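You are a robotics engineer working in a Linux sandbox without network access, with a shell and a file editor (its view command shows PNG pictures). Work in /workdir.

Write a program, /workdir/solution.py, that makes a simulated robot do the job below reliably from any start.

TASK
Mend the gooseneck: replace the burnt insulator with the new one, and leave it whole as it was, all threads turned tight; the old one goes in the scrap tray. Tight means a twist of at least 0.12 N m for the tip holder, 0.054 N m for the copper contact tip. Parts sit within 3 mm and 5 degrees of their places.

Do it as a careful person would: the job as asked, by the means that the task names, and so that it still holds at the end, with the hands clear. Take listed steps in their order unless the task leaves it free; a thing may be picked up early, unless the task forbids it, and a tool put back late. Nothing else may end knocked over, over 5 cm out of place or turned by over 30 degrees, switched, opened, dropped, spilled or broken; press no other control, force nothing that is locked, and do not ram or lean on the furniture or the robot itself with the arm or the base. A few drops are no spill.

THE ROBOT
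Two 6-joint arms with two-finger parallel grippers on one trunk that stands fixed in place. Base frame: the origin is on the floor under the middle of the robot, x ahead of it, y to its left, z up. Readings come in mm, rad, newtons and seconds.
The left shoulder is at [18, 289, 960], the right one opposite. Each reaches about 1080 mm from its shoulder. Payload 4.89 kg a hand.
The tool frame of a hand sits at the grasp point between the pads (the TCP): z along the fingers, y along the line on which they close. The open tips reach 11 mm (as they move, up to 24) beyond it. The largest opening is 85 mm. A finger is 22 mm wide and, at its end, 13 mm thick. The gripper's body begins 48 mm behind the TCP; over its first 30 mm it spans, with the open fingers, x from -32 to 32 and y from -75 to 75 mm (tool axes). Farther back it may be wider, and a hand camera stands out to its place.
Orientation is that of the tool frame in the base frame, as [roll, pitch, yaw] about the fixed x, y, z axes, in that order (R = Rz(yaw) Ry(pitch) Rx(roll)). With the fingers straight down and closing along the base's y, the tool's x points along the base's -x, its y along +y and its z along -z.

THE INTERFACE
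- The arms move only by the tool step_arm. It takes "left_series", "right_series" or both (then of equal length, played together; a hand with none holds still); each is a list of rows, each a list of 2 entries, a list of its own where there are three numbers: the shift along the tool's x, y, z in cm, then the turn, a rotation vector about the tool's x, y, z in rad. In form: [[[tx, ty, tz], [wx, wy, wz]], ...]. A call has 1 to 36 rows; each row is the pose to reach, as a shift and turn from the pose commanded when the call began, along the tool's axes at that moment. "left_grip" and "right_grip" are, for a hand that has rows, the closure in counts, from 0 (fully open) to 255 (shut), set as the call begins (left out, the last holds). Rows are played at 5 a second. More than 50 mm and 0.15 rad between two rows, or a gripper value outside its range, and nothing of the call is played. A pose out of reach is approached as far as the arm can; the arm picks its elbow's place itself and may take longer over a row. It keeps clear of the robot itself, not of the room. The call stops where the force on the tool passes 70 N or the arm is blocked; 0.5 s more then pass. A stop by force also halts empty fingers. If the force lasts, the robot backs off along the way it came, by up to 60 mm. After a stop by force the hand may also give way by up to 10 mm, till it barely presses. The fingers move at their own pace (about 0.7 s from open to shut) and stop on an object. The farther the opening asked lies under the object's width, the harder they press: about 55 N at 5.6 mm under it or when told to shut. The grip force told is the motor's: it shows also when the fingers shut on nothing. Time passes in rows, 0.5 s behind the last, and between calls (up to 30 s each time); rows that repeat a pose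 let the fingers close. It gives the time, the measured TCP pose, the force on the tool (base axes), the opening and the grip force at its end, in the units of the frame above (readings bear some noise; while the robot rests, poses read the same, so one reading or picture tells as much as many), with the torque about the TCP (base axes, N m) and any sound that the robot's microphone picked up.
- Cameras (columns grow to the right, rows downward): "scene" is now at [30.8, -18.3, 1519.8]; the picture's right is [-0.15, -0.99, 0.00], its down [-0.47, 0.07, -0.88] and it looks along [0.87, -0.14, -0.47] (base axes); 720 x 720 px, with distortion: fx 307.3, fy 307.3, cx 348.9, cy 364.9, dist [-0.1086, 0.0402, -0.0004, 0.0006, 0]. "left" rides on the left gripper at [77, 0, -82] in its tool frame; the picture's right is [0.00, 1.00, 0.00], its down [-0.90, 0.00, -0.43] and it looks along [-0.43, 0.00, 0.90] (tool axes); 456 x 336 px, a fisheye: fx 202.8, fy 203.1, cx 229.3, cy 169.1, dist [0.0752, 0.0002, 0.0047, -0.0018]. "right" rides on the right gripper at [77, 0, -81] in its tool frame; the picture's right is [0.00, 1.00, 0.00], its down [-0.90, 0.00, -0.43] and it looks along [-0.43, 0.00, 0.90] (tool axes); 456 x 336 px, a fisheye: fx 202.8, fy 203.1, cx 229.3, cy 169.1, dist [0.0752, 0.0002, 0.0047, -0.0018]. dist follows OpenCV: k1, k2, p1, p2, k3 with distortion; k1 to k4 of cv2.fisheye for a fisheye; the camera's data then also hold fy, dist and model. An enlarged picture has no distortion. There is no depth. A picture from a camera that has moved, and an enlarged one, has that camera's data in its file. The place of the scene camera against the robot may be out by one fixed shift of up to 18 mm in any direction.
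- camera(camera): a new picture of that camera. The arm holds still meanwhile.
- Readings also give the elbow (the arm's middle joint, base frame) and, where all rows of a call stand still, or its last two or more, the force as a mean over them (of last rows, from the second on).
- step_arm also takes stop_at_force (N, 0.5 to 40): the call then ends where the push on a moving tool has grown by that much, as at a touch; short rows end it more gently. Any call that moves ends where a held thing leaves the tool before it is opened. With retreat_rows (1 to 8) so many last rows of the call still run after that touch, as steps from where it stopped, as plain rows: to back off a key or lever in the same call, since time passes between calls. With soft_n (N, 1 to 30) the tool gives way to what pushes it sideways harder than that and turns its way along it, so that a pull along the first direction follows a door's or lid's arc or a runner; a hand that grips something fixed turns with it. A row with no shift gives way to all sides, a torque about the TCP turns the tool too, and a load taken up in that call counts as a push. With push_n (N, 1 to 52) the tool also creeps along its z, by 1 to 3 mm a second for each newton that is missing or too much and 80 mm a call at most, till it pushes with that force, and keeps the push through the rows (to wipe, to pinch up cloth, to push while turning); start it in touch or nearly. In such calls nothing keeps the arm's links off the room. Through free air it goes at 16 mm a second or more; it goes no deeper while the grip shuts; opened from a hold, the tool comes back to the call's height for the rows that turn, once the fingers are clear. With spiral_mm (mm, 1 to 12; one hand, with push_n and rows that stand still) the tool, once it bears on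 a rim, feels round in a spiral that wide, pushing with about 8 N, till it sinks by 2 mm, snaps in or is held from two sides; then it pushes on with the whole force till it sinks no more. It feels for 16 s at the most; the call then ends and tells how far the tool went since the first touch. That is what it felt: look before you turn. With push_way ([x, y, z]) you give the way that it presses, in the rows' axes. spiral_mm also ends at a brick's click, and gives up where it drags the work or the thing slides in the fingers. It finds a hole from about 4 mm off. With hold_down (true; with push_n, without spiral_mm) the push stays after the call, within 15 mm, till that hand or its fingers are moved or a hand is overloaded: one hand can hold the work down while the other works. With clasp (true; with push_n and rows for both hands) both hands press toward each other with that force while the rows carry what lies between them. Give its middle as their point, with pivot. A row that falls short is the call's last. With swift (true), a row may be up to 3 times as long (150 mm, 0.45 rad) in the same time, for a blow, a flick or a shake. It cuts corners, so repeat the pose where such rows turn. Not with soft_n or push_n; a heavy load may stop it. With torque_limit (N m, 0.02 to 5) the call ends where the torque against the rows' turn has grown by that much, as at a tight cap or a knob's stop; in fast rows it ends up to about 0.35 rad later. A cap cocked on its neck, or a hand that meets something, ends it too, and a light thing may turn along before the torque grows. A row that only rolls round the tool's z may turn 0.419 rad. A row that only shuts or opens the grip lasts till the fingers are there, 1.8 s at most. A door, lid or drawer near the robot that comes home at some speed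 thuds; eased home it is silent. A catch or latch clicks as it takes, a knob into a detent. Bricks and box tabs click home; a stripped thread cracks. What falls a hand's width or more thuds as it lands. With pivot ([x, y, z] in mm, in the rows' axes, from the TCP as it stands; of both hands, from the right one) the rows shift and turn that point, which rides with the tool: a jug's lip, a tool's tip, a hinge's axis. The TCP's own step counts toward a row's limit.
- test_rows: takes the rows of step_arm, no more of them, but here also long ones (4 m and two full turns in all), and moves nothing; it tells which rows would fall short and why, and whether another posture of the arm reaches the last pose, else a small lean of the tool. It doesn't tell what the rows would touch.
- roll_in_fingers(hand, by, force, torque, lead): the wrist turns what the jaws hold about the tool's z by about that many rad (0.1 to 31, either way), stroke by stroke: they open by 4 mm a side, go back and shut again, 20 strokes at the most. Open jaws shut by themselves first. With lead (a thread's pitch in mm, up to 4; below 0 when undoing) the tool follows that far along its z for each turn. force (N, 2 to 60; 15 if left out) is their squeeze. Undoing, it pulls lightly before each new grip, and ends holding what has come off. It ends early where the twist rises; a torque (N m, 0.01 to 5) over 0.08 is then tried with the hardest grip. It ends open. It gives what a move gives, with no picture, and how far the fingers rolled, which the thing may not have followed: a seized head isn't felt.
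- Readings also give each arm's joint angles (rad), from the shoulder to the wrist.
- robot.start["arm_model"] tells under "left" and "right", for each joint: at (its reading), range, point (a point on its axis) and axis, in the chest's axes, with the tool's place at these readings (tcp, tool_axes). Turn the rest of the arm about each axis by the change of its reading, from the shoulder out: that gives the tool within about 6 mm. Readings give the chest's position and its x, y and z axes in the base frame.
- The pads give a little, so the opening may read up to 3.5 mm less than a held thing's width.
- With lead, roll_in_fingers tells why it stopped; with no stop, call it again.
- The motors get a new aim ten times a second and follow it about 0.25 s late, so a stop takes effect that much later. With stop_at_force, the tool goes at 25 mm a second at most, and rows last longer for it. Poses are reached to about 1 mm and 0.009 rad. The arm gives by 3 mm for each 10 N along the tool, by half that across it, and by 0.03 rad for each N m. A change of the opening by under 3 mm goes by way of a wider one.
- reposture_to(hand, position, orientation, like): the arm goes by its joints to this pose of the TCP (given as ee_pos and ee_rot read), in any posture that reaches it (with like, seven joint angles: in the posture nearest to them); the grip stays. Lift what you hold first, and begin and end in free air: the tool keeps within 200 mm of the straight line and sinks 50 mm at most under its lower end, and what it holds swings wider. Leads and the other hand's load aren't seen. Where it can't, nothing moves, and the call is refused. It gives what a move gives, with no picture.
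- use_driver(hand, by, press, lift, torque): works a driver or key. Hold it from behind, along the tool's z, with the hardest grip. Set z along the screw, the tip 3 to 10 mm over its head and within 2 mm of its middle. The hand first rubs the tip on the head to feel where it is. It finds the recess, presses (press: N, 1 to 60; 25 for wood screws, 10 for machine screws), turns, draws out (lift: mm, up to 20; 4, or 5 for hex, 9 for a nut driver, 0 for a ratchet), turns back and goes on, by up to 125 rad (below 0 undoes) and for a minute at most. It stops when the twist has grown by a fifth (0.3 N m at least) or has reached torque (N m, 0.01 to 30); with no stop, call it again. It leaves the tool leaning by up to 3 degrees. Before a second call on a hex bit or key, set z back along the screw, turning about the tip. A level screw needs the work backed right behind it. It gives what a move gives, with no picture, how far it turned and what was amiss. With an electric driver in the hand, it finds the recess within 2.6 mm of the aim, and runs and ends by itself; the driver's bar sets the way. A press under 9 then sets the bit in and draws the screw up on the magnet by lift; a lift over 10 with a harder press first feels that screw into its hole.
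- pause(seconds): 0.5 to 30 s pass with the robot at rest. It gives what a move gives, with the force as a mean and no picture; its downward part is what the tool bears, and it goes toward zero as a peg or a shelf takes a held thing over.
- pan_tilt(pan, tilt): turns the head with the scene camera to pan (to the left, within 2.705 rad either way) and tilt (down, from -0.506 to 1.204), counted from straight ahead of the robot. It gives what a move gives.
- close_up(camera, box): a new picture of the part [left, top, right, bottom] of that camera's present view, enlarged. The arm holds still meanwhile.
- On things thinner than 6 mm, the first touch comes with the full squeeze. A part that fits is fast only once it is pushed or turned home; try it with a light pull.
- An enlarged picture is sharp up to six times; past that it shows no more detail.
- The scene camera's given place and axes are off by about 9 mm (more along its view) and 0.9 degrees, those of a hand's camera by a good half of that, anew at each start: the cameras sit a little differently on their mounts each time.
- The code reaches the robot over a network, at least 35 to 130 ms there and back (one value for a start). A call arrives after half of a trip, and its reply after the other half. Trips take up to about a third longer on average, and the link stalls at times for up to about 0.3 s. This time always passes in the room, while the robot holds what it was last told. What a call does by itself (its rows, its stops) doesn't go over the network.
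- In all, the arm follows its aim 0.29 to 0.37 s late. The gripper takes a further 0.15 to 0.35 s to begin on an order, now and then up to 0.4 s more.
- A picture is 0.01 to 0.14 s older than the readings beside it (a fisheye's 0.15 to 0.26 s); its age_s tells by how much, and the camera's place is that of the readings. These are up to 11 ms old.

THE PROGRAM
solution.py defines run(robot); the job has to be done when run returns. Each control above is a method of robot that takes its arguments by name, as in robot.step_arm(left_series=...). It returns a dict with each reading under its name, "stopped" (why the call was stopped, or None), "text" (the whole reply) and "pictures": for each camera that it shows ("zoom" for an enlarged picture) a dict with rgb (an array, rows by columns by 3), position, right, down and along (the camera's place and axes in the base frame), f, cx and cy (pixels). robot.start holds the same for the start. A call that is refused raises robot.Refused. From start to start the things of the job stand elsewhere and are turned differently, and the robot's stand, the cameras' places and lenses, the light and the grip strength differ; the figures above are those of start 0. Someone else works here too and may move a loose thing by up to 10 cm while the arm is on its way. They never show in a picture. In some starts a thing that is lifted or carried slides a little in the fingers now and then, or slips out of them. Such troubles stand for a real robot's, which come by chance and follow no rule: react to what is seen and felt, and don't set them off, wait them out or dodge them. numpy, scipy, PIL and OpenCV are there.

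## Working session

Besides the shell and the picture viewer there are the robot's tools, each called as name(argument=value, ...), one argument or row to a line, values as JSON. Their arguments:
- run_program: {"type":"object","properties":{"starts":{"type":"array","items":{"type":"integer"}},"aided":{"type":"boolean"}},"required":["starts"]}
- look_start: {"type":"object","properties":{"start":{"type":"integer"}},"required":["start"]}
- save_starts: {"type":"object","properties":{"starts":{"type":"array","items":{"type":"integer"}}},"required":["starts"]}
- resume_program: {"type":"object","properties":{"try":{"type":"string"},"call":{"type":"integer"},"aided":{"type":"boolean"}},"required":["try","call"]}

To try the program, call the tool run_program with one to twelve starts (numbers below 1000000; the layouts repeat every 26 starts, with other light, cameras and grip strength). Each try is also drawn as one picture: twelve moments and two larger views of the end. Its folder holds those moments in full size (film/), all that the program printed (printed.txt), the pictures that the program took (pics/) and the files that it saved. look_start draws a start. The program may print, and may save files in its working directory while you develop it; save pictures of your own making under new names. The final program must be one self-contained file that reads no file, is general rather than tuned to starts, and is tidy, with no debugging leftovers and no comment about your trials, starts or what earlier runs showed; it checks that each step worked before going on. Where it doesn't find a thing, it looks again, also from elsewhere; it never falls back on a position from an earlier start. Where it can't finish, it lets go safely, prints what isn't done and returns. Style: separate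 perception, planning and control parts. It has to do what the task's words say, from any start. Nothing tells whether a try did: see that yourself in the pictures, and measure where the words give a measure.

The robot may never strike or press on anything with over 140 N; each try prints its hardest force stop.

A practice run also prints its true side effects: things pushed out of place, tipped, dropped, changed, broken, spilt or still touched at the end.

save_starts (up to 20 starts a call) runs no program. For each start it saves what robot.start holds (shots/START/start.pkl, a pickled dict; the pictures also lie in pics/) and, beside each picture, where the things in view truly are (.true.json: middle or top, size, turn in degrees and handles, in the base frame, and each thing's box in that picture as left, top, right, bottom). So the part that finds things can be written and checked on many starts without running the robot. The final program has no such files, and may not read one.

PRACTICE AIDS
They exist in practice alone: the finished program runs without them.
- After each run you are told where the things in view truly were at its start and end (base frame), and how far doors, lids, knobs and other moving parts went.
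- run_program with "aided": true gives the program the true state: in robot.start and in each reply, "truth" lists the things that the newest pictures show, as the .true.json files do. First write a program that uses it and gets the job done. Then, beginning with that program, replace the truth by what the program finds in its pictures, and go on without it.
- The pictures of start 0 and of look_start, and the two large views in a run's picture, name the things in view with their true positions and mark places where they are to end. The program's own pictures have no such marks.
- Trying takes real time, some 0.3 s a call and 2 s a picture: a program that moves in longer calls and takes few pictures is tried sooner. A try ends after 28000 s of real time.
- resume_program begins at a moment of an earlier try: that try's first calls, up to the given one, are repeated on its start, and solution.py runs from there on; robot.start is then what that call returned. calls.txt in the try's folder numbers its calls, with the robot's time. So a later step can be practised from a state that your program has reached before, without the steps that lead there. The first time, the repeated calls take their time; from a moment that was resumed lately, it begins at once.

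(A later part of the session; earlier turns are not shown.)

```bash
cd /workdir/dev; cat src/6_job*; cat wrap.py mk.sh dg.sh ed.py
```

```text
# ----------------------------------------------------------------------------
# The job
# ----------------------------------------------------------------------------

class Job:
    """The steps of the repair.  Each starts from wherever its part is known to be."""

    ATTEMPTS = 7

    def __init__(self, robot):
        self.link, self.room = Link(robot), Room()
        self.right, self.left = Arm(self.link, "right", self.room), Arm(self.link, "left", self.room)
        self.scout = Scout(self.room, self.right, self.left)

    def run(self):
        steps = [("look over the bench", self.look_round, NEW)]
        steps += [(f"take off the {part.name}", self.strip, part) for part in (*OVER_INSULATOR[::-1], BURNT)]
        steps += [(f"fit the {part.name}", self.fit, part) for part in (NEW, *OVER_INSULATOR)]
        steps += [(f"scrap the {BURNT.name}", self.scrap, BURNT)]
        try:
            while steps:
                self.persist(*steps[0])
                steps.pop(0)
            print("Done: the neck is whole and tight, and the burnt insulator is in the scrap tray.")
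        except Lost as reason:
            print(f"Stopped: {reason}. Not done: {'; '.join(title for title, _, _ in steps)}.")
        finally:
            self.withdraw()

    def persist(self, title, step, part):
        """Do a step; after trouble, free the hands, find the part and do it again."""
        for attempt in range(self.ATTEMPTS):
            try:
                if attempt and step != self.look_round:
                    self.free_hands()
                    self.scout.search(part)
                return step(part)
            except Trouble as trouble:
                print(f"While trying to {title}: {trouble}.")
        raise Lost(f"could not {title}")

    def free_hands(self, let_go=False):
        """Leave any load in a safe place and lift the hands clear."""
        room = self.room
        self.link.call("pause", seconds=1)
        for arm in (self.right, self.left):
            if arm.aim.gap(arm.rest)[0] < 20:
                continue
            if arm.load:
                part = arm.load.part
                room.places[part] = arm.carried
                if let_go or room.on_neck(part) or not arm.holding:
                    arm.release()
            elif arm.holding or arm.opening < 30:
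                arm.set_fingers(arm.opening + 14)
            self.lift_clear(arm)
            if arm.load:
                self.park(arm)

    def lift_clear(self, arm):
        """Raise the hand out of whatever it is close to, as far as it reaches."""
        cloud = self.room.obstacles(arm.load and arm.load.part)
        lowest = arm.aim.no_lower_than(self.room.neck.origin[2] + HOVER + FINGERTIP)
        lifts = [lowest.shifted(UP * rise) for rise in range(0, 120, 5)]
        arm.move(max(lifts, key=lambda lift: min(12, arm.planner.clearance(lift, arm.opening, cloud, arm.load))), 10)

    def withdraw(self):
        """Put down whatever is still held and take the hands away from the bench."""
        for last_try in (False, False, True) if self.room.neck else ():
            try:
                self.free_hands(let_go=last_try)
                for arm in (self.right, self.left):
                    arm.travel(arm.rest)
                return
            except (Trouble, Lost) as reason:
                print(f"While withdrawing the hands: {reason}.")

    # The steps

    def look_round(self, part):
        self.scout.survey()
        self.scout.search(part)

    def strip(self, part):
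        if not self.room.on_neck(part):
            return
        self.take_on_neck(part)
        if part.tight:
            self.unscrew(part)
        self.draw_out(self.right, self.room.mouth(part)[2])
        self.park(self.right)

    def fit(self, part):
        room, arm, mouth = self.room, self.right, self.room.mouth(part)
        if not room.on_neck(part):
            self.bring_over(arm, mouth, self.fetch(arm, part, arm.planner.fitting_yaw))
        elif part.tight or room.rise(part, room.places[part]) > 0:
            self.take_on_neck(part)
        if arm.load:
            self.slide_down(arm, mouth[2], part.mouth - part.seat - part.entry)
            if part.tight:
                self.screw_home(part)
            elif part.entry:
                self.snap_home(part)
            room.places[part] = room.seat(part)
            arm.release()
            arm.move(arm.aim.no_lower_than(arm.planner.neck_grasp(part, room.seat(part)).hover.position[2]), 12)
        if not self.scout.see_on_neck(part, from_here=True) or room.rise(part, room.places[part]) > 0:
            raise Trouble("it is not seen on its seat")

    def scrap(self, part):
        if self.room.in_tray(part):
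            return
        arm = self.tray_arm()
        self.fetch(arm, part, lambda load: self.tray_yaw(arm, load))
        self.scout.find_fixture(arm, TRAY)
        yaw = self.tray_yaw(arm, arm.load)
        if yaw is None:
            raise Trouble("the hand does not fit into the tray")
        self.set_down(arm, self.room.grounded(self.room.fixtures[TRAY].origin), yaw)
        if not self.room.in_tray(part):
            raise Trouble("it is not in the tray")

    # Taking and putting down

    def tray_arm(self):
        """The arm that has the shorter way to the tray."""
        tray = self.room.fixtures[TRAY].origin
        return min((self.right, self.left), key=lambda arm: apart(tray, arm.planner.shoulder))

    def tray_yaw(self, arm, load):
        return arm.planner.setting_yaw(load, self.room.grounded(self.room.fixtures[TRAY].origin), 0)

    def take_on_neck(self, part):
        arm = self.scout.use(self.right)
        grasp = arm.planner.neck_grasp(part, self.room.places[part])
        arm.travel(grasp.hover, grasp.opening)
        arm.descend(grasp.stance)
        arm.take_hold(grasp.load)

    def draw_out(self, arm, height):
        """Pull the load straight up until it is seen to be clear of that height."""
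        for _ in range(3):
            arm.move(arm.aim.shifted(UP * (height + 10 - arm.carried.origin[2])), 5, soft_n=2.5)
            arm.check_hold()
            if arm.carried.origin[2] > height + 5:
                return
        raise Trouble("it does not come off")

    def fetch(self, arm, part, plan):
        """Get the part into the arm's hand, held so that `plan` has a yaw for it, and return that yaw.

        A part that lies, or stands awkwardly or too far off, is first stood on a free spot.
        """
        for _ in range(4):
            helper = self.left if arm is self.right else self.right
            picker = arm if arm.planner.grasp(part, self.room.places[part]) else helper
            self.pick_up(self.scout.use(picker), part)
            yaw = plan(arm.load) if picker is arm else None
            if yaw is not None:
                return yaw
            self.park(picker)
        raise Trouble("no good hold on it is found")

    def pick_up(self, arm, part):
        """Take a resting part, looking at it from above and again just before the fingers close."""
        for looks in itertools.count():
            grasp = arm.planner.grasp(part, self.room.places[part])
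            if grasp is None:
                raise Trouble("the fingers cannot get at it")
            distance, angle = arm.aim.gap(grasp.hover)
            arm.travel(grasp.hover, grasp.opening)
            if looks > 2 or looks and distance < 6 and angle < 0.3:
                break
            self.scout.see(arm, part, 10)
        arm.descend(grasp.stance)
        planned = self.room.places[part].to_world(part.shape.middle)
        error = self.scout.see(arm, part, 4).to_world(part.shape.middle) - planned
        arm.settle(grasp.stance.shifted(error * (1, 1, 0)))
        arm.take_hold(grasp.load)
        arm.move(grasp.hover.shifted(error), 8)
        arm.check_hold()

    def park(self, arm):
        """Stand the load on the bench, or in the block if it cannot stand alone."""
        load = arm.load
        if load.part is TIP and self.stand_in_block(arm):
            return
        taker = self.tray_arm() if load.part is BURNT else self.right
        self.set_down(arm, *arm.planner.parking(load, taker.planner))

    def set_down(self, arm, spot, yaw):
        part = arm.load.part
        arm.travel(arm.load.resting(spot, yaw).shifted(UP * HOVER))
        arm.check_hold()
        stance = arm.load.resting(spot, yaw)
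        arm.move(stance.no_lower_than(arm.aim.position[2]))
        if not arm.touch_down(stance, 4 + stance.pose.to_world(FINGERTIP * UP)[2] - spot[2]):
            raise Trouble("the ground was not felt under it")
        self.leave(arm, self.room.dropped(part, arm.carried))

    def leave(self, arm, pose):
        """Let go of a load that has been put down in that pose, and see that it stays."""
        part = arm.load.part
        self.room.places[part] = pose
        arm.release(14)
        arm.move(arm.aim.shifted(UP * lift_over(part)), 10)
        self.scout.see(arm, part, 6)

    def stand_in_block(self, arm):
        """Put the contact tip into a hole of the block; False if the hand can reach none."""
        block = self.scout.find_fixture(arm, BLOCK)
        for hole in BLOCK_HOLES:
            mouth = block.to_world((*hole, BLOCK.height))
            yaw = arm.planner.setting_yaw(arm.load, mouth - TIP_SHANK * UP, -1.5)
            if yaw is not None:
                self.bring_over(arm, mouth, yaw)
                self.slide_down(arm, mouth[2], TIP_SHANK)
                self.leave(arm, Pose(mouth - TIP_SHANK * UP))
                return True
        return False

    # Fitting

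    def bring_over(self, arm, mouth, yaw):
        """Bring the load's foot just over a mouth, checking the hold on the way."""
        aside = 45 * unit((arm.planner.shoulder - mouth) * (1, 1, 0)) + UP * max(
            12, self.room.neck.origin[2] + HOVER - mouth[2])
        arm.travel(arm.load.standing(mouth + aside, yaw))
        arm.check_hold()
        arm.travel(arm.load.standing(mouth + 10 * UP, yaw))
        arm.check_hold()
        arm.move(arm.load.standing(mouth + 10 * UP, yaw))
        arm.descend(arm.load.standing(mouth + 4 * UP, yaw))

    def slide_down(self, arm, height, depth):
        """Press the load down until its foot is that deep under a height; if it jams, draw it out again."""
        for _ in range(6):
            arm.press(3 if arm.load.part.tight else 5)
            if arm.carried.origin[2] < height - depth + 2.2:
                return
        self.draw_out(arm, height)
        raise Trouble("it does not slide down")

    def snap_home(self, part):
        """Push a tight fitting part straight on to its seat, and leave it upright."""
        arm = self.right
        seated = arm.load.standing(self.room.seat(part).origin, arm.aim.yaw)
        arm.settle(seated.no_lower_than(arm.aim.position[2]))
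        arm.move(seated.shifted(-UP * 7), 2, stop_at_force=25)
        arm.move(replace(seated, position=np.append(seated.position[:2], arm.tool.origin[2])))
        arm.settle(arm.aim)

    def stroke(self, way, rise, **options):
        """Turn a threaded part as far as the wrist goes; gives its new rise and whether a twist stopped it."""
        arm, yaw = self.right, self.right.aim.yaw
        angle = way * arm.planner.roll_left(arm.aim, way)
        lead = 0.0 if "push_n" in options else max(angle * PITCH / math.tau, -rise)
        stopped = abs(angle) > 0.05 and arm.roll(angle, lead, **options)
        return max(0.0, rise + (arm.aim.yaw - yaw) * PITCH / math.tau), stopped

    def grip_anew(self, part, way, rise):
        """Let go of a threaded part, turn back by whole flats and take hold of it again."""
        arm = self.right
        self.room.places[part] = self.room.seat(part, rise)
        arm.release(10)
        arm.roll(-way * FLAT * (arm.planner.roll_left(arm.aim, -way) // FLAT))
        stance, load = gripping(part, self.room.places[part], arm.aim.yaw, 0.0, -math.inf)
        arm.settle(stance)
        arm.take_hold(load)

    def unscrew(self, part):
        rise = self.room.rise(part, self.room.places[part])
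        for _ in range(9):
            rise, _ = self.stroke(1, min(rise, part.entry))
            if rise > part.entry - 1.2 and self.right.comes_free():
                return
            self.grip_anew(part, 1, min(rise, part.entry))
        raise Trouble("it does not come off its thread")

    def screw_home(self, part):
        arm, turning = self.right, {"rate": 0.17, "torque_limit": 0.06 + part.tight / 2}
        rise = min(part.entry, self.room.rise(part, arm.carried))
        rise, snug = self.stroke(-1, rise, push_n=3, **turning)
        if rise > 2.5 and arm.comes_free():
            self.draw_out(arm, self.room.mouth(part)[2])
            raise Trouble("its thread has not caught")
        for _ in range(9):
            if not snug or arm.planner.roll_left(arm.aim, -1) < 0.5:
                self.grip_anew(part, -1, rise)
            if snug and self.tighten(part):
                return
            rise, snug = self.stroke(-1, rise, **turning)
        raise Trouble("it does not turn tight")

    def tighten(self, part):
        """Turn on in small steps until the twist is ample or the flats begin to prise the fingers open."""
        arm, twists = self.right, []
        for _ in range(12):
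            arm.roll(-0.06, rate=0.03)
            twists.append(arm.twist())
            if twists[-1] > part.tight + 0.08 or arm.opening > 1.11 * part.width:
                break
        return max(twists) > 1.12 * part.tight


def run(robot):
    Job(robot).run()


# ---------------- DEV WRAPPER ----------------
import json as _json, time as _time, traceback as _tb, pickle as _pk, functools as _ft
np.set_printoptions(precision=1, suppress=True, linewidth=200)
_F = open('log.txt', 'w'); _S = dict(t=0.0, n=0, truth={}, pics=[], job=None, depth=0)
_KEY = {'nozzle': NOZZLE, 'copper': TIP, 'diffuser': DIFFUSER, 'holder': HOLDER, 'sleeve': SLEEVE, 'green': SEAL, 'burnt': BURNT, 'new': NEW}
def _log(*a): print(f"[{_S['n']:4d} {_S['t']:6.1f}]" + ' ' * _S['depth'], *a, file=_F, flush=True)
def _fmt(x):
    if isinstance(x, Stance): return f"S({x.position[0]:.1f},{x.position[1]:.1f},{x.position[2]:.1f} y{x.yaw:.2f} l{x.lean:.2f})"
    if isinstance(x, Pose): return f"P({x.origin[0]:.1f},{x.origin[1]:.1f},{x.origin[2]:.1f} y{x.yaw:.2f} t{math.degrees(math.acos(np.clip(x.axis[2],-1,1))):.0f})"
    if isinstance(x, Part): return x.name
    if isinstance(x, Arm): return x.side
    if isinstance(x, Load): return f"L({x.part.name} {_fmt(x.hold)} sq={x.square})"
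    if isinstance(x, Grasp): return f"G({_fmt(x.stance)} op{x.opening:.0f} {_fmt(x.load)})"
    if isinstance(x, (float, np.floating)): return f"{x:.3f}".rstrip('0')
    if isinstance(x, (tuple, list)): return '(' + ' '.join(_fmt(v) for v in x[:8]) + ')'
    if isinstance(x, np.ndarray): return str(x) if x.size < 7 else f'arr{x.shape}'
    if isinstance(x, (bool, np.bool_, int, str, type(None))): return str(x)
    return type(x).__name__
def _true(part):
    key = [k for k, v in _KEY.items() if v is part][0]
    for name, t in _S['truth'].items():
        if key in name: return t
def _cmp(part, pose):
    t = _true(part)
    if not t or pose is None: return ''
    return f"err={pose.to_world(part.shape.middle) - t['centre']} true={t['centre']} tilt={t['tilt']} age={_S['t'] - t['t']:.0f}"
def _state():
    job = _S['job']; room = job.room; pl = lambda p: p and (p.origin, p.axes)
    return dict(neck=pl(room.neck), leaflet=pl(room.leaflet), block=pl(room.fixtures.get(BLOCK)), tray=pl(room.fixtures.get(TRAY)),
                places={p.name: pl(q) for p, q in room.places.items()},
                arms={a.side: dict(aim=(a.aim.position, a.aim.yaw, a.aim.lean), error=a.eye.error.copy(), load=a.load and (a.load.part.name, pl(a.load.hold), a.load.square)) for a in (job.right, job.left)})
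_call0 = Link.call
def _call(self, name, **kw):
    _S['n'] += 1
    r = _call0(self, name, **kw); _S['t'] = self.readings['t']
    for t in r.get('truth') or []: _S['truth'][t['name']] = dict(t, t=_S['t'])
    for l in r['text'].split('\n'):
        if l.startswith('heard'): _log('SOUND', l)
    if r.get('stopped'):
        side = 'left' if 'left_series' in kw else 'right'
        _log('stop:', r['stopped'][:150], 'at', r.get(side + '_ee_pos'), 'F', r.get(side + '_force'))
    if name in ('camera', 'close_up'):
        s = kw['camera']; g = self.readings
        _S['pics'].append(dict(n=_S['n'], tag=_S.get('tag', ''), side=s, t=_S['t'], p=g[s + '_ee_pos'], rot=g[s + '_ee_rot'], opening=g[s + '_opening'], truth=r.get('truth'), state=_state()))
    return r
Link.call = _call
def _watch(cls, name, before=True, after=None, result=True):
    f = getattr(cls, name) if cls else globals()[name]
    @_ft.wraps(f)
    def g(*a, **k):
        args = ' '.join(_fmt(v) for v in (a[1:] if cls else a)); old = _S.get('tag', '')
        if before: _log(f'> {name} {args}'); _S['depth'] += 1
        _S['tag'] = f'{name} {args}'; t0 = _time.process_time()
        try: r = f(*a, **k)
        except Trouble as e:
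            if not getattr(e, 'seen', 0):
                e.seen = 1; arm = _S['job'].right; _log('TROUBLE', e, '|', name, args, _fmt(arm.aim), 'open', arm.opening, arm.read('gripper_force'), 'F', arm.read('force'))
            raise
        finally:
            _S['tag'] = old
            if before: _S['depth'] -= 1
        dt = _time.process_time() - t0
        extra = after(*a, r) if after else ''
        if extra is not None and (after or result and not before): _log(f'= {name}', '' if before else args, '->', _fmt(r), extra, f'cpu{dt:.0f}' if dt > 3 else '')
        return r
    if cls: setattr(cls, name, g)
    else: globals()[name] = g
for _n in 'strip fit scrap free_hands fetch pick_up park set_down bring_over unscrew screw_home take_on_neck stand_in_block draw_out withdraw'.split(): _watch(Job, _n)
_watch(Job, 'slide_down', True, lambda j, arm, h, d, r: f'over={arm.carried.origin[2] - h + d:.1f} xy={arm.carried.origin[:2] - j.room.neck.origin[:2]}')
_watch(Job, 'snap_home', True, lambda j, p, r: f'foot={_fmt(j.right.carried.shifted(-j.room.neck.origin))} F={j.right.read("force")}')
_watch(Job, 'tighten', True, lambda j, p, r: f'open={j.right.opening}')
_watch(Job, 'stroke', False, lambda j, *a: f'{_fmt(j.right.aim)} open={j.right.opening} F={j.right.read("force")}')
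_watch(Scout, 'survey', True, lambda s, r: f'{_fmt(s.room.neck)} leaflet {_fmt(s.room.leaflet)} {[_fmt(p) for p in s.room.fixtures.values()]}')
_watch(Scout, '_calibrate', False, lambda s, *a: f'{_fmt(s.room.neck)} {_cmp(NOZZLE, s.room.seat(NOZZLE))} eye={a[0][0].eye.error * (1, 1, 1, 1e3, 1e3, 1e3)} fit={agreement(a[0], WHOLE_NECK, s.room.neck)[0]:.2f}')
_watch(Scout, '_feel_neck_height', False, lambda s, r: _fmt(s.room.neck))
_watch(Scout, 'find_fixture', False)
_watch(Scout, 'see', False, lambda s, arm, p, d, r: f"fit={_S['fit']:.2f} " + _cmp(p, r))
_watch(Scout, 'see_on_neck', False, lambda s, p, *a: f"{_fmt(_S['axis'])} " + _cmp(p, s.room.places.get(p)))
_watch(Scout, 'search', True, lambda s, p, r: _fmt(s.room.places[p]) + ' ' + _cmp(p, s.room.places[p]))
_watch(Scout, '_confirm', False)
_watch(Arm, 'check_hold', False, lambda a, r: f"{_fmt(a.load)} open={a.opening} " + _cmp(a.load.part, a.carried))
_watch(Arm, 'take_hold', False, lambda a, l, r: f"open={a.opening} gf={a.read('gripper_force')} at {_fmt(a.tool)}")
_watch(Arm, 'twist', False); _watch(Arm, 'comes_free', False); _watch(Arm, 'touch_down', False, lambda a, s, *r: f'dz={a.tool.origin[2] - s.position[2]:.1f}')
_watch(Arm, 'travel', False, lambda *a: None); _watch(Arm, 'descend', False, lambda *a: None); _watch(Arm, 'move', False, lambda *a: None)
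_watch(Planner, 'route', False, lambda *a: '' if _VERBOSE else None); _watch(Planner, 'grasp', False, lambda *a: '' if _VERBOSE else None)
_watch(None, 'find_near', False, lambda *a: _S.update(fit=a[-1][1])); _watch(None, 'find_on_axis', False, lambda *a: _S.update(axis=a[-1]))
_watch(None, 'best_fit', False, lambda v, p, g, r: _log('  best_fit', len(v), len(g), _fmt(r), _cmp(p, r[0]))); _watch(None, 'find_neck', False)
_VERBOSE = False; _DROPS = 0
_move0 = Arm.move
def _move(self, goal, pace=40.0, **o):
    if self.load and pace == 20 and self.aim.gap(goal)[0] > 30 and _S['rng'].random() < _DROPS and _S['drops'] < 5:
        _S['drops'] += 1; part = self.load.part; share = _S['rng'].random() * 0.8
        _move0(self, self.aim.toward(goal, share), pace); _log('INJECT drop', part.name, _fmt(self.carried)); o[self.side + '_grip'] = int((85 - part.width - 3.5) * 3)
    return _move0(self, goal, pace, **o)
Arm.move = _move
def run(robot):
    job = _S['job'] = Job(robot); _S['rng'] = np.random.default_rng(int(robot.start['pictures']['scene']['rgb'].sum())); _S['drops'] = 0
    try: job.run()
    except Exception:
        _log(_tb.format_exc()); print(_tb.format_exc()[-900:])
    finally:
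        _log('END'); _pk.dump(_S['pics'], open('pics.pkl', 'wb'))
#!/bin/sh
cd /workdir/dev
if [ "$1" = final ]; then cat src/*.py > /workdir/solution.py; else cat src/*.py wrap.py > /workdir/solution.py; fi
python -c "
import os; os.chdir('/tmp'); exec(compile(open('/workdir/solution.py').read(),'solution.py','exec'))" && python -m pyflakes /workdir/solution.py 2>/dev/null | head
#!/bin/sh
# digest of a log: dg.sh run [from [to]] (call numbers)
awk -v a=${2:-0} -v b=${3:-99999} '{n=substr($0,2,4)+0} n>=a && n<=b' /workdir/runs/$1/log.txt | grep -vE '= best_fit|= twist|= stroke|> (park|fetch|draw_out|take_on_neck|free_hands|bring_over|slide_down)|force on the tool changed|sank and bears|comes_free' | sed -E 's/stopped in row [0-9]+ //; s/ age=0//; s/ -> None//; s/sq=True//; s/  +/ /g' | cut -c1-${W:-175}
def sub(p,*pairs):
    p='/workdir/dev/src/'+p; s=open(p).read()
    for a,b in zip(pairs[::2],pairs[1::2]):
        assert s.count(a)==1,(p,a,s.count(a)); s=s.replace(a,b)
    open(p,'w').write(s)
def cut(p,a,b,new):
    p='/workdir/dev/src/'+p; s=open(p).read(); assert s.count(a)==1,(a,s.count(a))
    i=s.index(a); j=s.index(b,i+1) if b else len(s); open(p,'w').write(s[:i]+new+s[j:])
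```

```bash
cd /workdir; ls runs | tail -15; cd dev; grep -nE 'TROUBLE|INJECT' ../runs/017_start8/log.txt | cut -c1-200 | head -30; cat rp.py; cat u6.py
```

```text
016_start16
016_start20
016_start9
017_start11
017_start12
017_start14
017_start15
017_start18
017_start2
017_start21
017_start3
017_start4
017_start5
017_start7
017_start8
144:[ 322  590.0]   INJECT drop green ring P(680.8,-13.2,885.2 y-1.33 t0)
146:[ 323  592.8]   TROUBLE it slipped out of the fingers | move S(747.3,-156.1,942.2 y0.19 l0.00) 20 S(747.3,-156.1,942.2 y0.19 l0.00) open 23.1 0.1 F [0.2, 0.5, 0.4]
193:[ 440  785.5]   INJECT drop tip holder P(729.5,-151.3,898.5 y-2.94 t0)
195:[ 441  787.4]   TROUBLE it slipped out of the fingers | move S(747.3,-156.0,942.2 y2.99 l-0.00) 20 S(747.3,-156.0,942.2 y2.99 l-0.00) open 20.2 0.0 F [-0.4, -0.4, 0.2]
311:[ 722 1358.9]      TROUBLE it does not slide down | slide_down right 751.948 7. S(825.3,-335.2,796.2 y-0.32 l-0.63) open 11.3 41.9 F [0.5, -0.1, -1.4]
315:[ 725 1363.6]    INJECT drop contact tip P(813.0,-336.9,781.8 y-0.21 t7)
316:[ 726 1365.5]    TROUBLE it slipped out of the fingers | move S(806.7,-362.7,859.9 y-0.10 l0.00) 20 S(806.7,-362.7,859.9 y-0.10 l0.00) open 14.7 0.1 F [0.0, 0.6, -0.6]
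384:[ 875 1656.3]   TROUBLE no good hold on it is found | fetch right contact tip method S(806.4,-324.4,823.9 y-0.04 l0.21) open 25.1 0.0 F [0.9, 0.6, 0.1]
489:[1276 2780.2]  TROUBLE stopped in row 15 (right hand): the arm was blocked; the commanded pose is now the measured one | move S(569.3,120.1,980.1 y-1.95 l-0.56) 40 S(587.2,-990.1,1106.2 y-2.58 l-0
491:[1278 2781.8]  TROUBLE the robot refused: row 1 steps farther than a row can; nothing moved | move S(587.2,-990.1,1106.2 y-2.58 l-0.39) 10 S(587.2,-990.1,1106.2 y-2.58 l-0.39) open 85.5 0.2 F [-0.
493:[1280 2783.6]  TROUBLE the robot refused: row 1 steps farther than a row can; nothing moved | move S(587.2,-990.1,1106.2 y-2.58 l-0.39) 10 S(587.2,-990.1,1106.2 y-2.58 l-0.39) open 85.5 0.1 F [-0.
495:[1282 2785.2]  TROUBLE the robot refused: row 1 steps farther than a row can; nothing moved | move S(587.2,-990.1,1106.2 y-2.58 l-0.39) 10 S(587.2,-990.1,1106.2 y-2.58 l-0.39) open 85.5 0.0 F [0.1
498:[1284 2786.9]   TROUBLE the robot refused: row 1 steps farther than a row can; nothing moved | move S(587.2,-990.1,1106.2 y-2.58 l-0.39) 10 S(587.2,-990.1,1106.2 y-2.58 l-0.39) open 85.5 0.1 F [0.
500:[1286 2788.6]   TROUBLE the robot refused: row 1 steps farther than a row can; nothing moved | move S(587.2,-990.1,1106.2 y-2.58 l-0.39) 10 S(587.2,-990.1,1106.2 y-2.58 l-0.39) open 85.5 0.0 F [0.
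502:[1288 2790.2]   TROUBLE the robot refused: row 1 steps farther than a row can; nothing moved | move S(587.2,-990.1,1106.2 y-2.58 l-0.39) 10 S(587.2,-990.1,1106.2 y-2.58 l-0.39) open 85.5 0.0 F [-0
from lib import *
PARTS={p.name:p for p in KEY.values()}
def pics(run):
    run='/workdir/runs/'+run; L=pickle.load(open(run+'/pics.pkl','rb'))
    fs=sorted([f for f in glob.glob(run+'/pics/*.png') if not os.path.basename(f).startswith('000_')],key=lambda f:int(os.path.basename(f).split('_')[0]))
    if len(fs)!=len(L): print('pics',len(fs),len(L))
    for l,f in zip(L,fs): l['file']=f
    return [l for l in L if 'file' in l]
P_=lambda t: t and Pose(*t)
_eyes={}
def vw(L,l,final=False):
    key=(id(L),l['side'])
    if key not in _eyes: _eyes[key]=eye_of(L,l['side'])
    e=_eyes[key]; e.error=(L[-1] if final else l)['state']['arms'][l['side']]['error']; return view(l,e)
def room_at(L,l,with_map=True):
    s=l['state']; r=Room(); r.neck=P_(s['neck']); r.leaflet=P_(s['leaflet'])
    r.fixtures={k:P_(v) for k,v in((BLOCK,s['block']),(TRAY,s['tray'])) if v}; r.places={PARTS[k]:P_(v) for k,v in s['places'].items()}
    if with_map: r.map=BenchMap([vw(L,x,True) for x in L if 'zoom' not in x['file'] and x['tag'].startswith('survey')],r.neck)
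    return r
def at(L,n): return max([l for l in L if l['n']<=n],key=lambda l:l['n'])
def RP(room): return Planner(room,np.array([60,-420,960.]))
def LP(room): return Planner(room,np.array([60,420,960.]))
def show(s):
    if isinstance(s,Stance): return f"S({s.position[0]:.0f},{s.position[1]:.0f},{s.position[2]:.0f} y{s.yaw:.2f} l{s.lean:.2f})"
    return s and f"P({s.origin} ax{s.axis})"
from lib import *
M=pickle.load(open('mounts.pkl','rb'))
def make(run):
    L=shots(run); eye=eye_of(L); N=np.r_[truth(L[0],'nozzle')['centre'][:2],740]; eye.error=M[run]; neck=Pose.upright(N,-math.pi/2)
    V=[view(l,eye) for l in L if l['tag'] in('survey','calib wide') and 'zoom' not in l['file']]
    room=Room(); room.set_neck(neck); room.map=BenchMap(V,neck); room.leaflet=room.map.leaflet()
    room.fixtures[BLOCK]=room.map.block(); room.fixtures[TRAY]=room.map.tray()
    c=[truth(l,'new')['centre'] for l in L if any('new' in t['name'] for t in l.get('truth') or [])][0]
    room.places[NEW]=Pose(np.r_[c[:2],740])
    return room,N
def show(s): return f"({s.position[0]:.0f},{s.position[1]:.0f},{s.position[2]:.0f} y{s.yaw:.2f} l{s.lean:.2f})"
if __name__=='__main__':
  for run in RUNS[int(sys.argv[1]):int(sys.argv[2])]:
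    room,N=make(run); R=Planner(room,np.array([60,-420,960.])); Lp=Planner(room,np.array([60,420,960.]))
    print('==',run,N,'new',room.places[NEW].origin-N,'leaf',room.leaflet and (room.leaflet.origin-N,round(room.leaflet.yaw,2)))
    cur=Stance(np.array([620,-130,1130.]),0,0.1); V=len(sys.argv)>3
    def go(goal,op,load=None,P=R,tag=''):
        global cur
        t=time.time(); r=P.route(cur,goal,op,load); dt=time.time()-t
        if V or len(r)>3 or dt>2 or P.wrist_joints(goal) is None: print('   route',tag,f'{dt:.1f}s',*[show(s) for s in r], 'UNREACH'*(P.wrist_joints(goal) is None))
        cur=goal
    for side,lean in Scout.SIDES_AND_LEANS:
        s=R.lookout(N+100*UP,165,side,lean,size=250)
        if s: go(s,85,tag='survey')
        else: print('no lookout',side,lean)
    for part in (*OVER_INSULATOR[::-1],BURNT):
        g=R.neck_grasp(part,room.places[part]); go(g.hover,g.opening,tag=part.name)
        c=R.clearance(g.stance,g.opening,room.obstacles(part))
        if part is TIP:
            b=room.fixtures[BLOCK]; mouth=b.to_world((*BLOCK_HOLES[0],12)); yaw=R.setting_yaw(g.load,mouth-5*UP,0); print('  tip yaw',yaw); st=g.load.standing(mouth-5*UP,yaw); go(st.shifted(UP*15),12,g.load)
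            room.places[part]=st.pose@g.load.hold; cur=st.shifted(UP*45); continue
        t=time.time(); spot,yaw=R.parking(g.load,Lp if part is BURNT else R); dt=time.time()-t
        st=g.load.resting(spot,yaw); go(st.shifted(UP*HOVER),part.width,g.load,tag='park'); room.places[part]=st.pose@g.load.hold; cur=st.shifted(UP*lift_over(part))
        print('  ',part.name,'grasp',show(g.stance),f'cl {c:.1f}','park',spot-N,show(st),f'{dt:.1f}s')
    for part in (NEW,*OVER_INSULATOR):
        t=time.time(); g=R.grasp(part,room.places[part]); dt=time.time()-t
        if g is None: print('NO GRASP',part.name); continue
        go(g.hover,g.opening,tag='fetch'); yaw=R.fitting_yaw(g.load)
        print('  ',part.name,'grasp',show(g.stance),g.opening,'fit yaw',yaw and round(yaw,2),f'{dt:.1f}s')
        if yaw is not None:
            go(g.load.standing(room.seat(part,part.mouth-part.seat+10).origin,yaw),part.width,g.load,tag='fit'); cur=R.over_neck(g.load,yaw)
        room.places[part]=room.seat(part)
    g=Lp.grasp(BURNT,room.places[BURNT]); print('  left grasp',g and show(g.stance), g and Lp.setting_yaw(g.load,room.grounded(room.fixtures[TRAY].origin),0))
```

```bash
cd /workdir/dev; W=190 ./dg.sh 017_start8 660 1280 | head -130
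```

```text
[ 661 1170.1] = check_hold L(contact tip P(-7.8,0.0,36.6 y1.37 t148) ) open=12.8 err=[ 0.6 -0.9 0.1] true=[808.0, -342.0, 807.0] tilt=1 
[ 661 1170.1] > stand_in_block right
[ 664 1174.5] = find_fixture right Slab -> P(809.9,-364.0,740.0 y1.63 t0) 
[ 667 1179.2] = check_hold L(contact tip P(-11.6,-0.1,43.7 y1.37 t149) ) open=12.8 err=[ 0.1 -0.1 -7.9] true=[764.0, -348.0, 802.0] tilt=1 
[ 670 1182.2] = check_hold L(contact tip P(-11.6,-0.1,43.7 y1.37 t149) ) open=12.8 err=[ 0.6 0.4 -7.5] true=[808.0, -342.0, 786.0] tilt=2 
[ 677 1208.5] = slide_down over=-7.6 xy=[ 19.4 -200.7] 
[ 681 1213.0] = see right contact tip 6 -> P(808.5,-340.7,745.0 y0.61 t0) fit=0.70 err=[-0.5 0.3 0.5] true=[809.0, -341.0, 763.0] tilt=0 
[ 681 1213.0] > pick_up right contact tip
[ 685 1222.2] = see right contact tip 10 -> P(808.6,-340.5,745.0 y1.51 t0) fit=0.77 err=[-0.4 0.5 0.5] true=[809.0, -341.0, 763.0] tilt=0 
[ 692 1236.2] = see right contact tip 10 -> P(808.3,-340.5,745.0 y1.56 t0) fit=0.61 err=[-0.7 0.5 0.5] true=[809.0, -341.0, 763.0] tilt=0 
[ 697 1243.9] = see right contact tip 4 -> P(808.2,-340.4,745.0 y1.56 t0) fit=0.75 err=[-0.8 0.6 0.5] true=[809.0, -341.0, 763.0] tilt=0 
[ 698 1245.8] = take_hold L(contact tip P(-9.0,-0.0,36.5 y3.06 t144) ) open=14.3 gf=41.9 at P(809.5,-326.8,780.0 y-1.63 t144) 
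[ 701 1248.9] = check_hold L(contact tip P(-9.0,-0.0,36.5 y3.06 t144) ) open=11.3 err=[0.4 1.8 3.4] true=[807.0, -343.0, 804.0] tilt=3 
[ 701 1248.9] > stand_in_block right
[ 704 1253.9] = find_fixture right Slab -> P(806.7,-362.7,739.9 y1.56 t0) 
[ 707 1259.2] = check_hold L(contact tip P(-9.0,-0.0,36.5 y3.06 t144) ) open=11.3 err=[ 1.3 -1.1 3.6] true=[761.0, -345.0, 799.0] tilt=3 
[ 710 1262.4] = check_hold L(contact tip P(-9.0,-0.0,36.5 y3.06 t144) ) open=11.3 err=[ 0.8 -0.8 4.1] true=[806.0, -339.0, 775.0] tilt=3 
[ 722 1358.9] = check_hold L(contact tip P(-9.0,-0.0,36.5 y3.06 t144) ) open=11.3 err=[ 1. -0.8 3.8] true=[811.0, -330.0, 776.0] tilt=1 
[ 722 1358.9] TROUBLE it does not slide down | slide_down right 751.948 7. S(825.3,-335.2,796.2 y-0.32 l-0.63) open 11.3 41.9 F [0.5, -0.1, -1.4]
[ 724 1362.2] > stand_in_block right
[ 725 1363.6] INJECT drop contact tip P(813.0,-336.9,781.8 y-0.21 t7)
[ 726 1365.5] TROUBLE it slipped out of the fingers | move S(806.7,-362.7,859.9 y-0.10 l0.00) 20 S(806.7,-362.7,859.9 y-0.10 l0.00) open 14.7 0.1 F [0.0, 0.6, -0.6]
[ 729 1369.8] > search contact tip
[ 733 1374.3] best_fit 1 19 (P(805.3,-348.8,759.4 y0.50 t92) 0.447) err=[-0.6 0.4 0.9] true=[801.0, -367.0, 758.0] tilt=90
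[ 740 1389.5] best_fit 2 118 (P(805.7,-349.1,757.5 y-3.09 t89) 0.443) err=[-0.9 0.2 -0.3] true=[801.0, -367.0, 758.0] tilt=90
[ 740 1389.5] = _confirm contact tip [ 800.4 -366.6 758.9] -> True cpu14
[ 740 1389.5] = search P(805.7,-349.1,757.5 y-3.09 t89) err=[-0.9 0.2 -0.3] true=[801.0, -367.0, 758.0] tilt=90 cpu20
[ 740 1389.5] > fit contact tip
[ 740 1389.5] > pick_up right contact tip
[ 744 1412.0] = see right contact tip 10 -> P(805.3,-349.3,756.2 y-2.52 t85) fit=0.70 err=[-1. -0. -0.3] true=[801.0, -367.0, 758.0] tilt=90 
[ 749 1418.0] = see right contact tip 4 -> P(805.4,-349.2,756.2 y-2.50 t85) fit=0.72 err=[-0.9 0.1 -0.3] true=[801.0, -367.0, 758.0] tilt=90 
[ 750 1420.1] = take_hold L(contact tip P(3.2,-0.0,40.1 y-3.07 t151) sq=False) open=11.2 gf=41.8 at P(795.1,-383.4,776.2 y1.29 t124) 
[ 753 1423.3] = check_hold L(contact tip P(3.2,-0.0,40.1 y-3.07 t151) sq=False) open=11.2 err=[-0.4 -1.1 0.3] true=[801.0, -366.0, 802.0] tilt=91 
[ 753 1423.3] > stand_in_block right
[ 756 1428.9] = find_fixture right Slab -> P(796.8,-347.7,739.9 y0.93 t0) 
[ 759 1434.0] = check_hold L(contact tip P(3.2,-0.0,40.1 y-3.07 t151) sq=False) open=11.2 err=[-0.1 -0.1 1.3] true=[766.0, -335.0, 803.0] tilt=6 
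[ 762 1437.2] = check_hold L(contact tip P(3.2,-0.0,40.1 y-3.07 t151) sq=False) open=11.2 err=[0.6 0.4 1.3] true=[810.0, -330.0, 779.0] tilt=6 
[ 768 1447.2] = slide_down over=1.6 xy=[ 22.1 -190.1] 
[ 772 1451.7] = see right contact tip 6 -> P(809.4,-329.1,744.9 y0.88 t0) fit=0.66 err=[-0.6 -0.1 0.4] true=[810.0, -329.0, 763.0] tilt=0 
[ 772 1451.7] > pick_up right contact tip
[ 776 1459.9] = see right contact tip 10 -> P(809.5,-329.2,744.9 y0.92 t0) fit=0.72 err=[-0.5 -0.2 0.4] true=[810.0, -329.0, 763.0] tilt=0 
[ 781 1470.8] = see right contact tip 10 -> P(809.4,-329.1,744.9 y0.90 t0) fit=0.72 err=[-0.6 -0.1 0.4] true=[810.0, -329.0, 763.0] tilt=0 
[ 786 1481.3] = see right contact tip 10 -> P(809.6,-328.8,744.9 y1.00 t0) fit=0.75 err=[-0.4 0.2 0.4] true=[810.0, -329.0, 763.0] tilt=0 
[ 791 1488.6] = see right contact tip 4 -> P(809.7,-329.0,744.9 y1.01 t0) fit=0.80 err=[-0.3 -0. 0.4] true=[810.0, -329.0, 763.0] tilt=0 
[ 792 1490.2] = take_hold L(contact tip P(-2.3,-0.0,35.0 y2.87 t168) ) open=14.0 gf=42.2 at P(814.0,-326.5,779.8 y-2.42 t168) 
[ 795 1493.3] = check_hold L(contact tip P(-2.3,-0.0,35.0 y2.87 t168) ) open=14.0 err=[-0.4 -0.1 -0.2] true=[810.0, -329.0, 808.0] tilt=1 
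[ 795 1493.3] > stand_in_block right
[ 798 1497.2] = find_fixture right Slab -> P(796.1,-346.7,739.9 y0.94 t0) 
[ 801 1502.3] = check_hold L(contact tip P(-2.3,-0.0,35.0 y2.87 t168) ) open=14.0 err=[-0.6 0.5 0.5] true=[765.0, -334.0, 803.0] tilt=1 
[ 804 1505.5] = check_hold L(contact tip P(-2.3,-0.0,35.0 y2.87 t168) ) open=14.0 err=[-0.2 -0.1 -0.2] true=[809.0, -328.0, 781.0] tilt=1 
[ 810 1529.7] = slide_down over=0.3 xy=[ 23.6 -188.9] 
[ 814 1534.2] = see right contact tip 6 -> P(813.1,-328.9,744.9 y0.23 t0) fit=0.76 err=[0.1 0.1 0.4] true=[813.0, -329.0, 763.0] tilt=0 
[ 814 1534.2] > pick_up right contact tip
[ 818 1544.2] = see right contact tip 10 -> P(813.0,-328.5,744.9 y0.18 t0) fit=0.73 err=[0. 0.5 0.4] true=[813.0, -329.0, 763.0] tilt=0 
[ 825 1554.0] = see right contact tip 4 -> P(812.9,-328.6,744.9 y0.17 t0) fit=0.85 err=[-0.1 0.4 0.4] true=[813.0, -329.0, 763.0] tilt=0 
[ 826 1555.8] = take_hold L(contact tip P(-6.6,-0.0,36.5 y1.59 t152) ) open=12.5 gf=42.1 at P(815.3,-340.1,780.5 y1.80 t152) 
[ 829 1559.0] = check_hold L(contact tip P(-6.6,-0.0,36.5 y1.59 t152) ) open=12.5 err=[-0.5 0.5 0.3] true=[813.0, -329.0, 807.0] tilt=0 
[ 829 1559.0] > stand_in_block right
[ 832 1563.3] = find_fixture right Slab -> P(799.5,-346.5,739.8 y0.94 t0) 
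[ 835 1568.0] = check_hold L(contact tip P(-6.6,-0.0,36.5 y1.59 t152) ) open=12.5 err=[-0.4 0.4 0.9] true=[768.0, -336.0, 802.0] tilt=1 
[ 838 1571.2] = check_hold L(contact tip P(-6.6,-0.0,36.5 y1.59 t152) ) open=12.5 err=[-0.2 -0.2 -0.1] true=[813.0, -329.0, 779.0] tilt=1 
[ 841 1592.7] = slide_down over=0.5 xy=[ 23.4 -186.7] 
[ 845 1597.0] = see right contact tip 6 -> P(812.6,-326.6,744.8 y0.43 t0) fit=0.73 err=[-0.4 0.4 0.3] true=[813.0, -327.0, 763.0] tilt=0 
[ 845 1597.0] > pick_up right contact tip
[ 849 1605.5] = see right contact tip 10 -> P(812.6,-327.0,744.8 y0.50 t0) fit=0.70 err=[-0.4 -0. 0.3] true=[813.0, -327.0, 763.0] tilt=0 
[ 853 1611.7] = see right contact tip 4 -> P(812.7,-326.5,744.8 y0.52 t0) fit=0.73 err=[-0.3 0.5 0.3] true=[813.0, -327.0, 763.0] tilt=0 
[ 855 1614.3] = take_hold L(contact tip P(2.3,-0.0,35.0 y1.79 t168) ) open=14.1 gf=41.4 at P(809.2,-322.2,779.2 y2.31 t168) 
[ 858 1617.5] = check_hold L(contact tip P(2.3,-0.0,35.0 y1.79 t168) ) open=14.1 err=[-0.4 0.8 -0.1] true=[813.0, -327.0, 808.0] tilt=0 
[ 858 1617.5] > stand_in_block right
[ 861 1621.1] = find_fixture right Slab -> P(798.1,-343.8,739.8 y0.91 t0) 
[ 864 1626.0] = check_hold L(contact tip P(2.3,-0.0,35.0 y1.79 t168) ) open=14.1 err=[-0.9 -0.2 -0.6] true=[768.0, -333.0, 803.0] tilt=0 
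[ 867 1629.3] = check_hold L(contact tip P(2.3,-0.0,35.0 y1.79 t168) ) open=14.1 err=[-0.2 -0. -0.7] true=[812.0, -326.0, 780.0] tilt=1 
[ 871 1651.8] = slide_down over=-0.6 xy=[ 22.2 -184.6] 
[ 875 1656.3] = see right contact tip 6 -> P(811.3,-324.2,744.8 y0.49 t0) fit=0.77 err=[-0.7 -0.2 0.3] true=[812.0, -324.0, 763.0] tilt=0 
[ 875 1656.3] TROUBLE no good hold on it is found | fetch right contact tip method S(806.4,-324.4,823.9 y-0.04 l0.21) open 25.1 0.0 F [0.9, 0.6, 0.1]
[ 878 1660.4] > search contact tip
[ 882 1665.1] best_fit 1 5 (P(823.5,-333.7,758.5 y1.23 t89) 0.293) err=[-3.1 1.6 -4.1] true=[812.0, -324.0, 763.0] tilt=0
[ 885 1671.7] best_fit 1 6 (P(832.0,-296.8,760.6 y-0.41 t95) 0.273) err=[ 9.4 12.1 -4.1] true=[812.0, -324.0, 763.0] tilt=0
[ 888 1678.6] best_fit 1 1 (P(762.6,-367.1,746.2 y2.51 t88) 0.236) err=[-39.6 -27.4 -16.1] true=[812.0, -324.0, 763.0] tilt=0
[ 891 1685.3] best_fit 1 35 (P(795.5,-368.4,746.5 y-0.77 t89) 0.241) err=[-28.2 -58.7 -16.1] true=[812.0, -324.0, 763.0] tilt=0
[ 894 1693.2] best_fit 1 33 (P(785.3,-132.4,785.1 y2.48 t180) 0.438) err=[-26.7 191.6 3.6] true=[812.0, -324.0, 763.0] tilt=0
[ 904 1712.0] best_fit 2 0 (None 0.) 
[ 904 1712.0] = _confirm contact tip [ 785.3 -132.4 766.6] -> False cpu8
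[ 908 1724.8] best_fit 1 42 (P(791.3,-382.0,747.3 y-2.10 t91) 0.398) err=[-36.3 -48. -16.1] true=[812.0, -324.0, 763.0] tilt=0
[ 915 1737.6] best_fit 2 12 (P(782.4,-389.6,752.7 y-1.88 t114) 0.195) err=[-39.3 -51.8 -17.9] true=[812.0, -324.0, 763.0] tilt=0
[ 915 1737.6] = _confirm contact tip [ 775.7 -372. 746.9] -> False cpu14
[ 919 1756.2] best_fit 1 25 (P(992.9,-208.8,747.1 y2.98 t91) 0.258) err=[188.1 98.1 -16.1] true=[812.0, -324.0, 763.0] tilt=0
[ 923 1768.4] best_fit 1 0 (None 0.) 
[ 926 1778.0] best_fit 1 6 (P(811.9,-326.8,752.1 y0.44 t0) 0.53) err=[-0.1 -2.8 7.6] true=[812.0, -324.0, 763.0] tilt=0
[ 933 1795.7] best_fit 2 99 (P(813.9,-323.5,753.4 y-2.39 t17) 0.26) err=[-3. -2.1 8. ] true=[812.0, -324.0, 763.0] tilt=0
[ 933 1795.7] = _confirm contact tip [ 811.9 -326.8 770.6] -> False cpu10
[ 937 1811.2] best_fit 1 52 (P(1114.4,-486.6,746.5 y0.05 t89) 0.347) err=[ 304. -181. -16.1] true=[812.0, -324.0, 763.0] tilt=0
[ 944 1825.1] best_fit 2 49 (P(1114.6,-501.7,760.6 y2.35 t106) 0.286) err=[ 311.2 -193.2 -7.5] true=[812.0, -324.0, 763.0] tilt=0
[ 944 1825.1] = _confirm contact tip [1116. -505. 746.9] -> False cpu14
[ 948 1844.8] best_fit 1 0 (None 0.) 
[ 951 1853.8] best_fit 1 6 (P(812.5,-326.0,752.1 y0.40 t0) 0.405) err=[ 0.5 -2. 7.6] true=[812.0, -324.0, 763.0] tilt=0
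[ 958 1872.4] best_fit 2 90 (P(815.3,-324.2,751.1 y-2.33 t18) 0.289) err=[-2.5 -0.8 5.7] true=[812.0, -324.0, 763.0] tilt=0
[ 958 1872.4] = _confirm contact tip [ 812.5 -326. 770.6] -> False cpu13
[ 962 1891.3] best_fit 1 7 (P(917.5,-726.0,748.7 y0.36 t95) 0.206) err=[ 109.5 -420. -16.1] true=[812.0, -324.0, 763.0] tilt=0
[ 965 1899.5] best_fit 1 50 (P(646.2,-673.5,777.1 y2.51 t180) 0.407) err=[-165.8 -349.5 -4.4] true=[812.0, -324.0, 763.0] tilt=0
[ 972 1914.0] best_fit 2 143 (P(656.2,-664.3,753.2 y-0.78 t89) 0.137) err=[-168.6 -353.7 -9.5] true=[812.0, -324.0, 763.0] tilt=0
[ 972 1914.0] = _confirm contact tip [ 646.2 -673.5 758.6] -> False cpu14
[ 976 1935.0] best_fit 1 17 (P(811.8,-322.2,752.1 y0.26 t0) 0.563) err=[-0.2 1.8 7.6] true=[812.0, -324.0, 763.0] tilt=0
[ 983 1950.2] best_fit 2 98 (P(807.8,-327.5,752.6 y0.46 t0) 0.304) err=[-4.2 -3.5 8.1] true=[812.0, -324.0, 763.0] tilt=0
[ 983 1950.2] = _confirm contact tip [ 811.8 -322.2 770.6] -> False cpu14
[ 988 1972.0] best_fit 1 52 (P(948.7,63.2,746.9 y-3.08 t90) 0.315) err=[135.7 405.7 -16.1] true=[812.0, -324.0, 763.0] tilt=0
[ 995 1986.1] best_fit 2 0 (None 0.) 
[ 995 1986.1] = _confirm contact tip [947.7 81.7 746.9] -> False cpu9
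[ 999 2000.3] best_fit 1 52 (P(688.6,56.9,746.7 y2.02 t89) 0.28) err=[-107. 389.3 -16.1] true=[812.0, -324.0, 763.0] tilt=0
[1002 2008.5] best_fit 1 0 (None 0.) 
[1005 2017.5] best_fit 1 32 (P(1117.2,-575.6,747.6 y-3.12 t92) 0.283) err=[ 307.4 -233.3 -16.1] true=[812.0, -324.0, 763.0] tilt=0
[1008 2025.8] best_fit 1 18 (P(813.1,-321.5,752.1 y0.19 t0) 0.585) err=[1.1 2.5 7.6] true=[812.0, -324.0, 763.0] tilt=0
[1015 2039.1] best_fit 2 97 (P(807.7,-327.1,752.6 y0.52 t0) 0.305) err=[-4.3 -3.1 8.1] true=[812.0, -324.0, 763.0] tilt=0
[1015 2039.1] = _confirm contact tip [ 813.1 -321.5 770.6] -> False cpu8
[1020 2054.7] best_fit 1 1 (P(951.1,-38.1,747.4 y2.42 t92) 0.073) err=[152.9 298.1 -16.1] true=[812.0, -324.0, 763.0] tilt=0
[1023 2063.0] best_fit 1 26 (P(792.0,-389.7,746.5 y2.53 t89) 0.256) err=[-10.2 -50. -16.1] true=[812.0, -324.0, 763.0] tilt=0
[1026 2070.8] best_fit 1 3 (P(735.6,-79.4,746.7 y2.35 t89) 0.191) err=[-63.5 257.8 -16.1] true=[812.0, -324.0, 763.0] tilt=0
[1029 2078.7] best_fit 1 29 (P(756.2,-368.4,746.9 y1.04 t90) 0.313) err=[-39.8 -53.8 -16.1] true=[812.0, -324.0, 763.0] tilt=0
[1036 2094.5] best_fit 2 15 (P(768.2,-379.2,757.4 y-2.35 t89) 0.195) err=[-58.8 -44.4 -5.3] true=[812.0, -324.0, 763.0] tilt=0
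[1036 2094.5] = _confirm contact tip [ 772.2 -377.8 746.9] -> False cpu11
[1040 2111.5] best_fit 1 31 (P(988.8,-227.1,746.8 y2.64 t90) 0.241) err=[175.7 115.3 -16.1] true=[812.0, -324.0, 763.0] tilt=0
[1044 2122.1] best_fit 1 1 (P(745.2,-45.0,747.0 y0.78 t90) 0.084) err=[-54.1 265.5 -16.1] true=[812.0, -324.0, 763.0] tilt=0
[1048 2135.8] best_fit 1 7 (P(776.6,-331.4,747.0 y-0.53 t90) 0.28) err=[-44.9 -23.2 -16.1] true=[812.0, -324.0, 763.0] tilt=0
[1052 2150.7] best_fit 1 52 (P(1123.1,-482.8,777.1 y-3.14 t180) 0.216) err=[ 311.1 -158.8 -4.4] true=[812.0, -324.0, 763.0] tilt=0
[1057 2167.6] best_fit 1 43 (P(814.2,-361.5,747.0 y-0.71 t90) 0.192) err=[-10.1 -51.3 -16.1] true=[812.0, -324.0, 763.0] tilt=0
[1061 2185.1] best_fit 1 27 (P(797.8,144.5,746.2 y-0.72 t88) 0.374) err=[ 4.2 470. -16.1] true=[812.0, -324.0, 763.0] tilt=0
[1068 2199.6] best_fit 2 56 (P(801.2,148.9,760.0 y1.50 t87) 0.226) err=[ 7.7 472.5 -2.1] true=[812.0, -324.0, 763.0] tilt=0
[1068 2199.6] = _confirm contact tip [816.2 146. 746.9] -> False cpu13
[1073 2221.0] best_fit 1 5 (P(942.7,-66.3,747.8 y1.38 t93) 0.168) err=[148.5 252.9 -16.1] true=[812.0, -324.0, 763.0] tilt=0
[1078 2236.6] best_fit 1 0 (None 0.) 
```

```bash
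cd /workdir/dev; W=330 ./dg.sh 017_start8 1255 1277 | head -30; sed -n '1266,1277p' ../runs/017_start8/calls.txt | cut -c1-400; head -3 ../runs/017_start8/calls.txt | cut -c1-300
```

```text
[1258 2744.7] best_fit 1 0 (None 0.) 
[1261 2747.9] best_fit 1 0 (None 0.) 
[1264 2752.6] best_fit 1 0 (None 0.) 
[1270 2764.2] best_fit 1 0 (None 0.) 
[1273 2767.7] best_fit 1 0 (None 0.) 
[1276 2780.2] stop: (right hand): the arm was blocked; the commanded pose is now the measured one at [587.2, -990.1, 1106.2] F [-0.2, 0.2, 0.0]
[1276 2780.2] TROUBLE (right hand): the arm was blocked; the commanded pose is now the measured one | move S(569.3,120.1,980.1 y-1.95 l-0.56) 40 S(587.2,-990.1,1106.2 y-2.58 l-0.39) open 85.5 0.2 F [-0.2, 0.2, 0.0]
1266 2760.0 s step_arm
1267 2760.9 s step_arm
1268 2763.2 s step_arm
1269 2764.2 s pause
1270 2764.3 s close_up
1271 2766.7 s step_arm
1272 2767.7 s pause
1273 2767.8 s close_up
1274 2771.4 s step_arm
1275 2776.6 s step_arm
1276 2780.2 s step_arm
1277 2781.8 s pause
1 2.5 s step_arm
2 4.6 s step_arm
3 5.7 s pause
```

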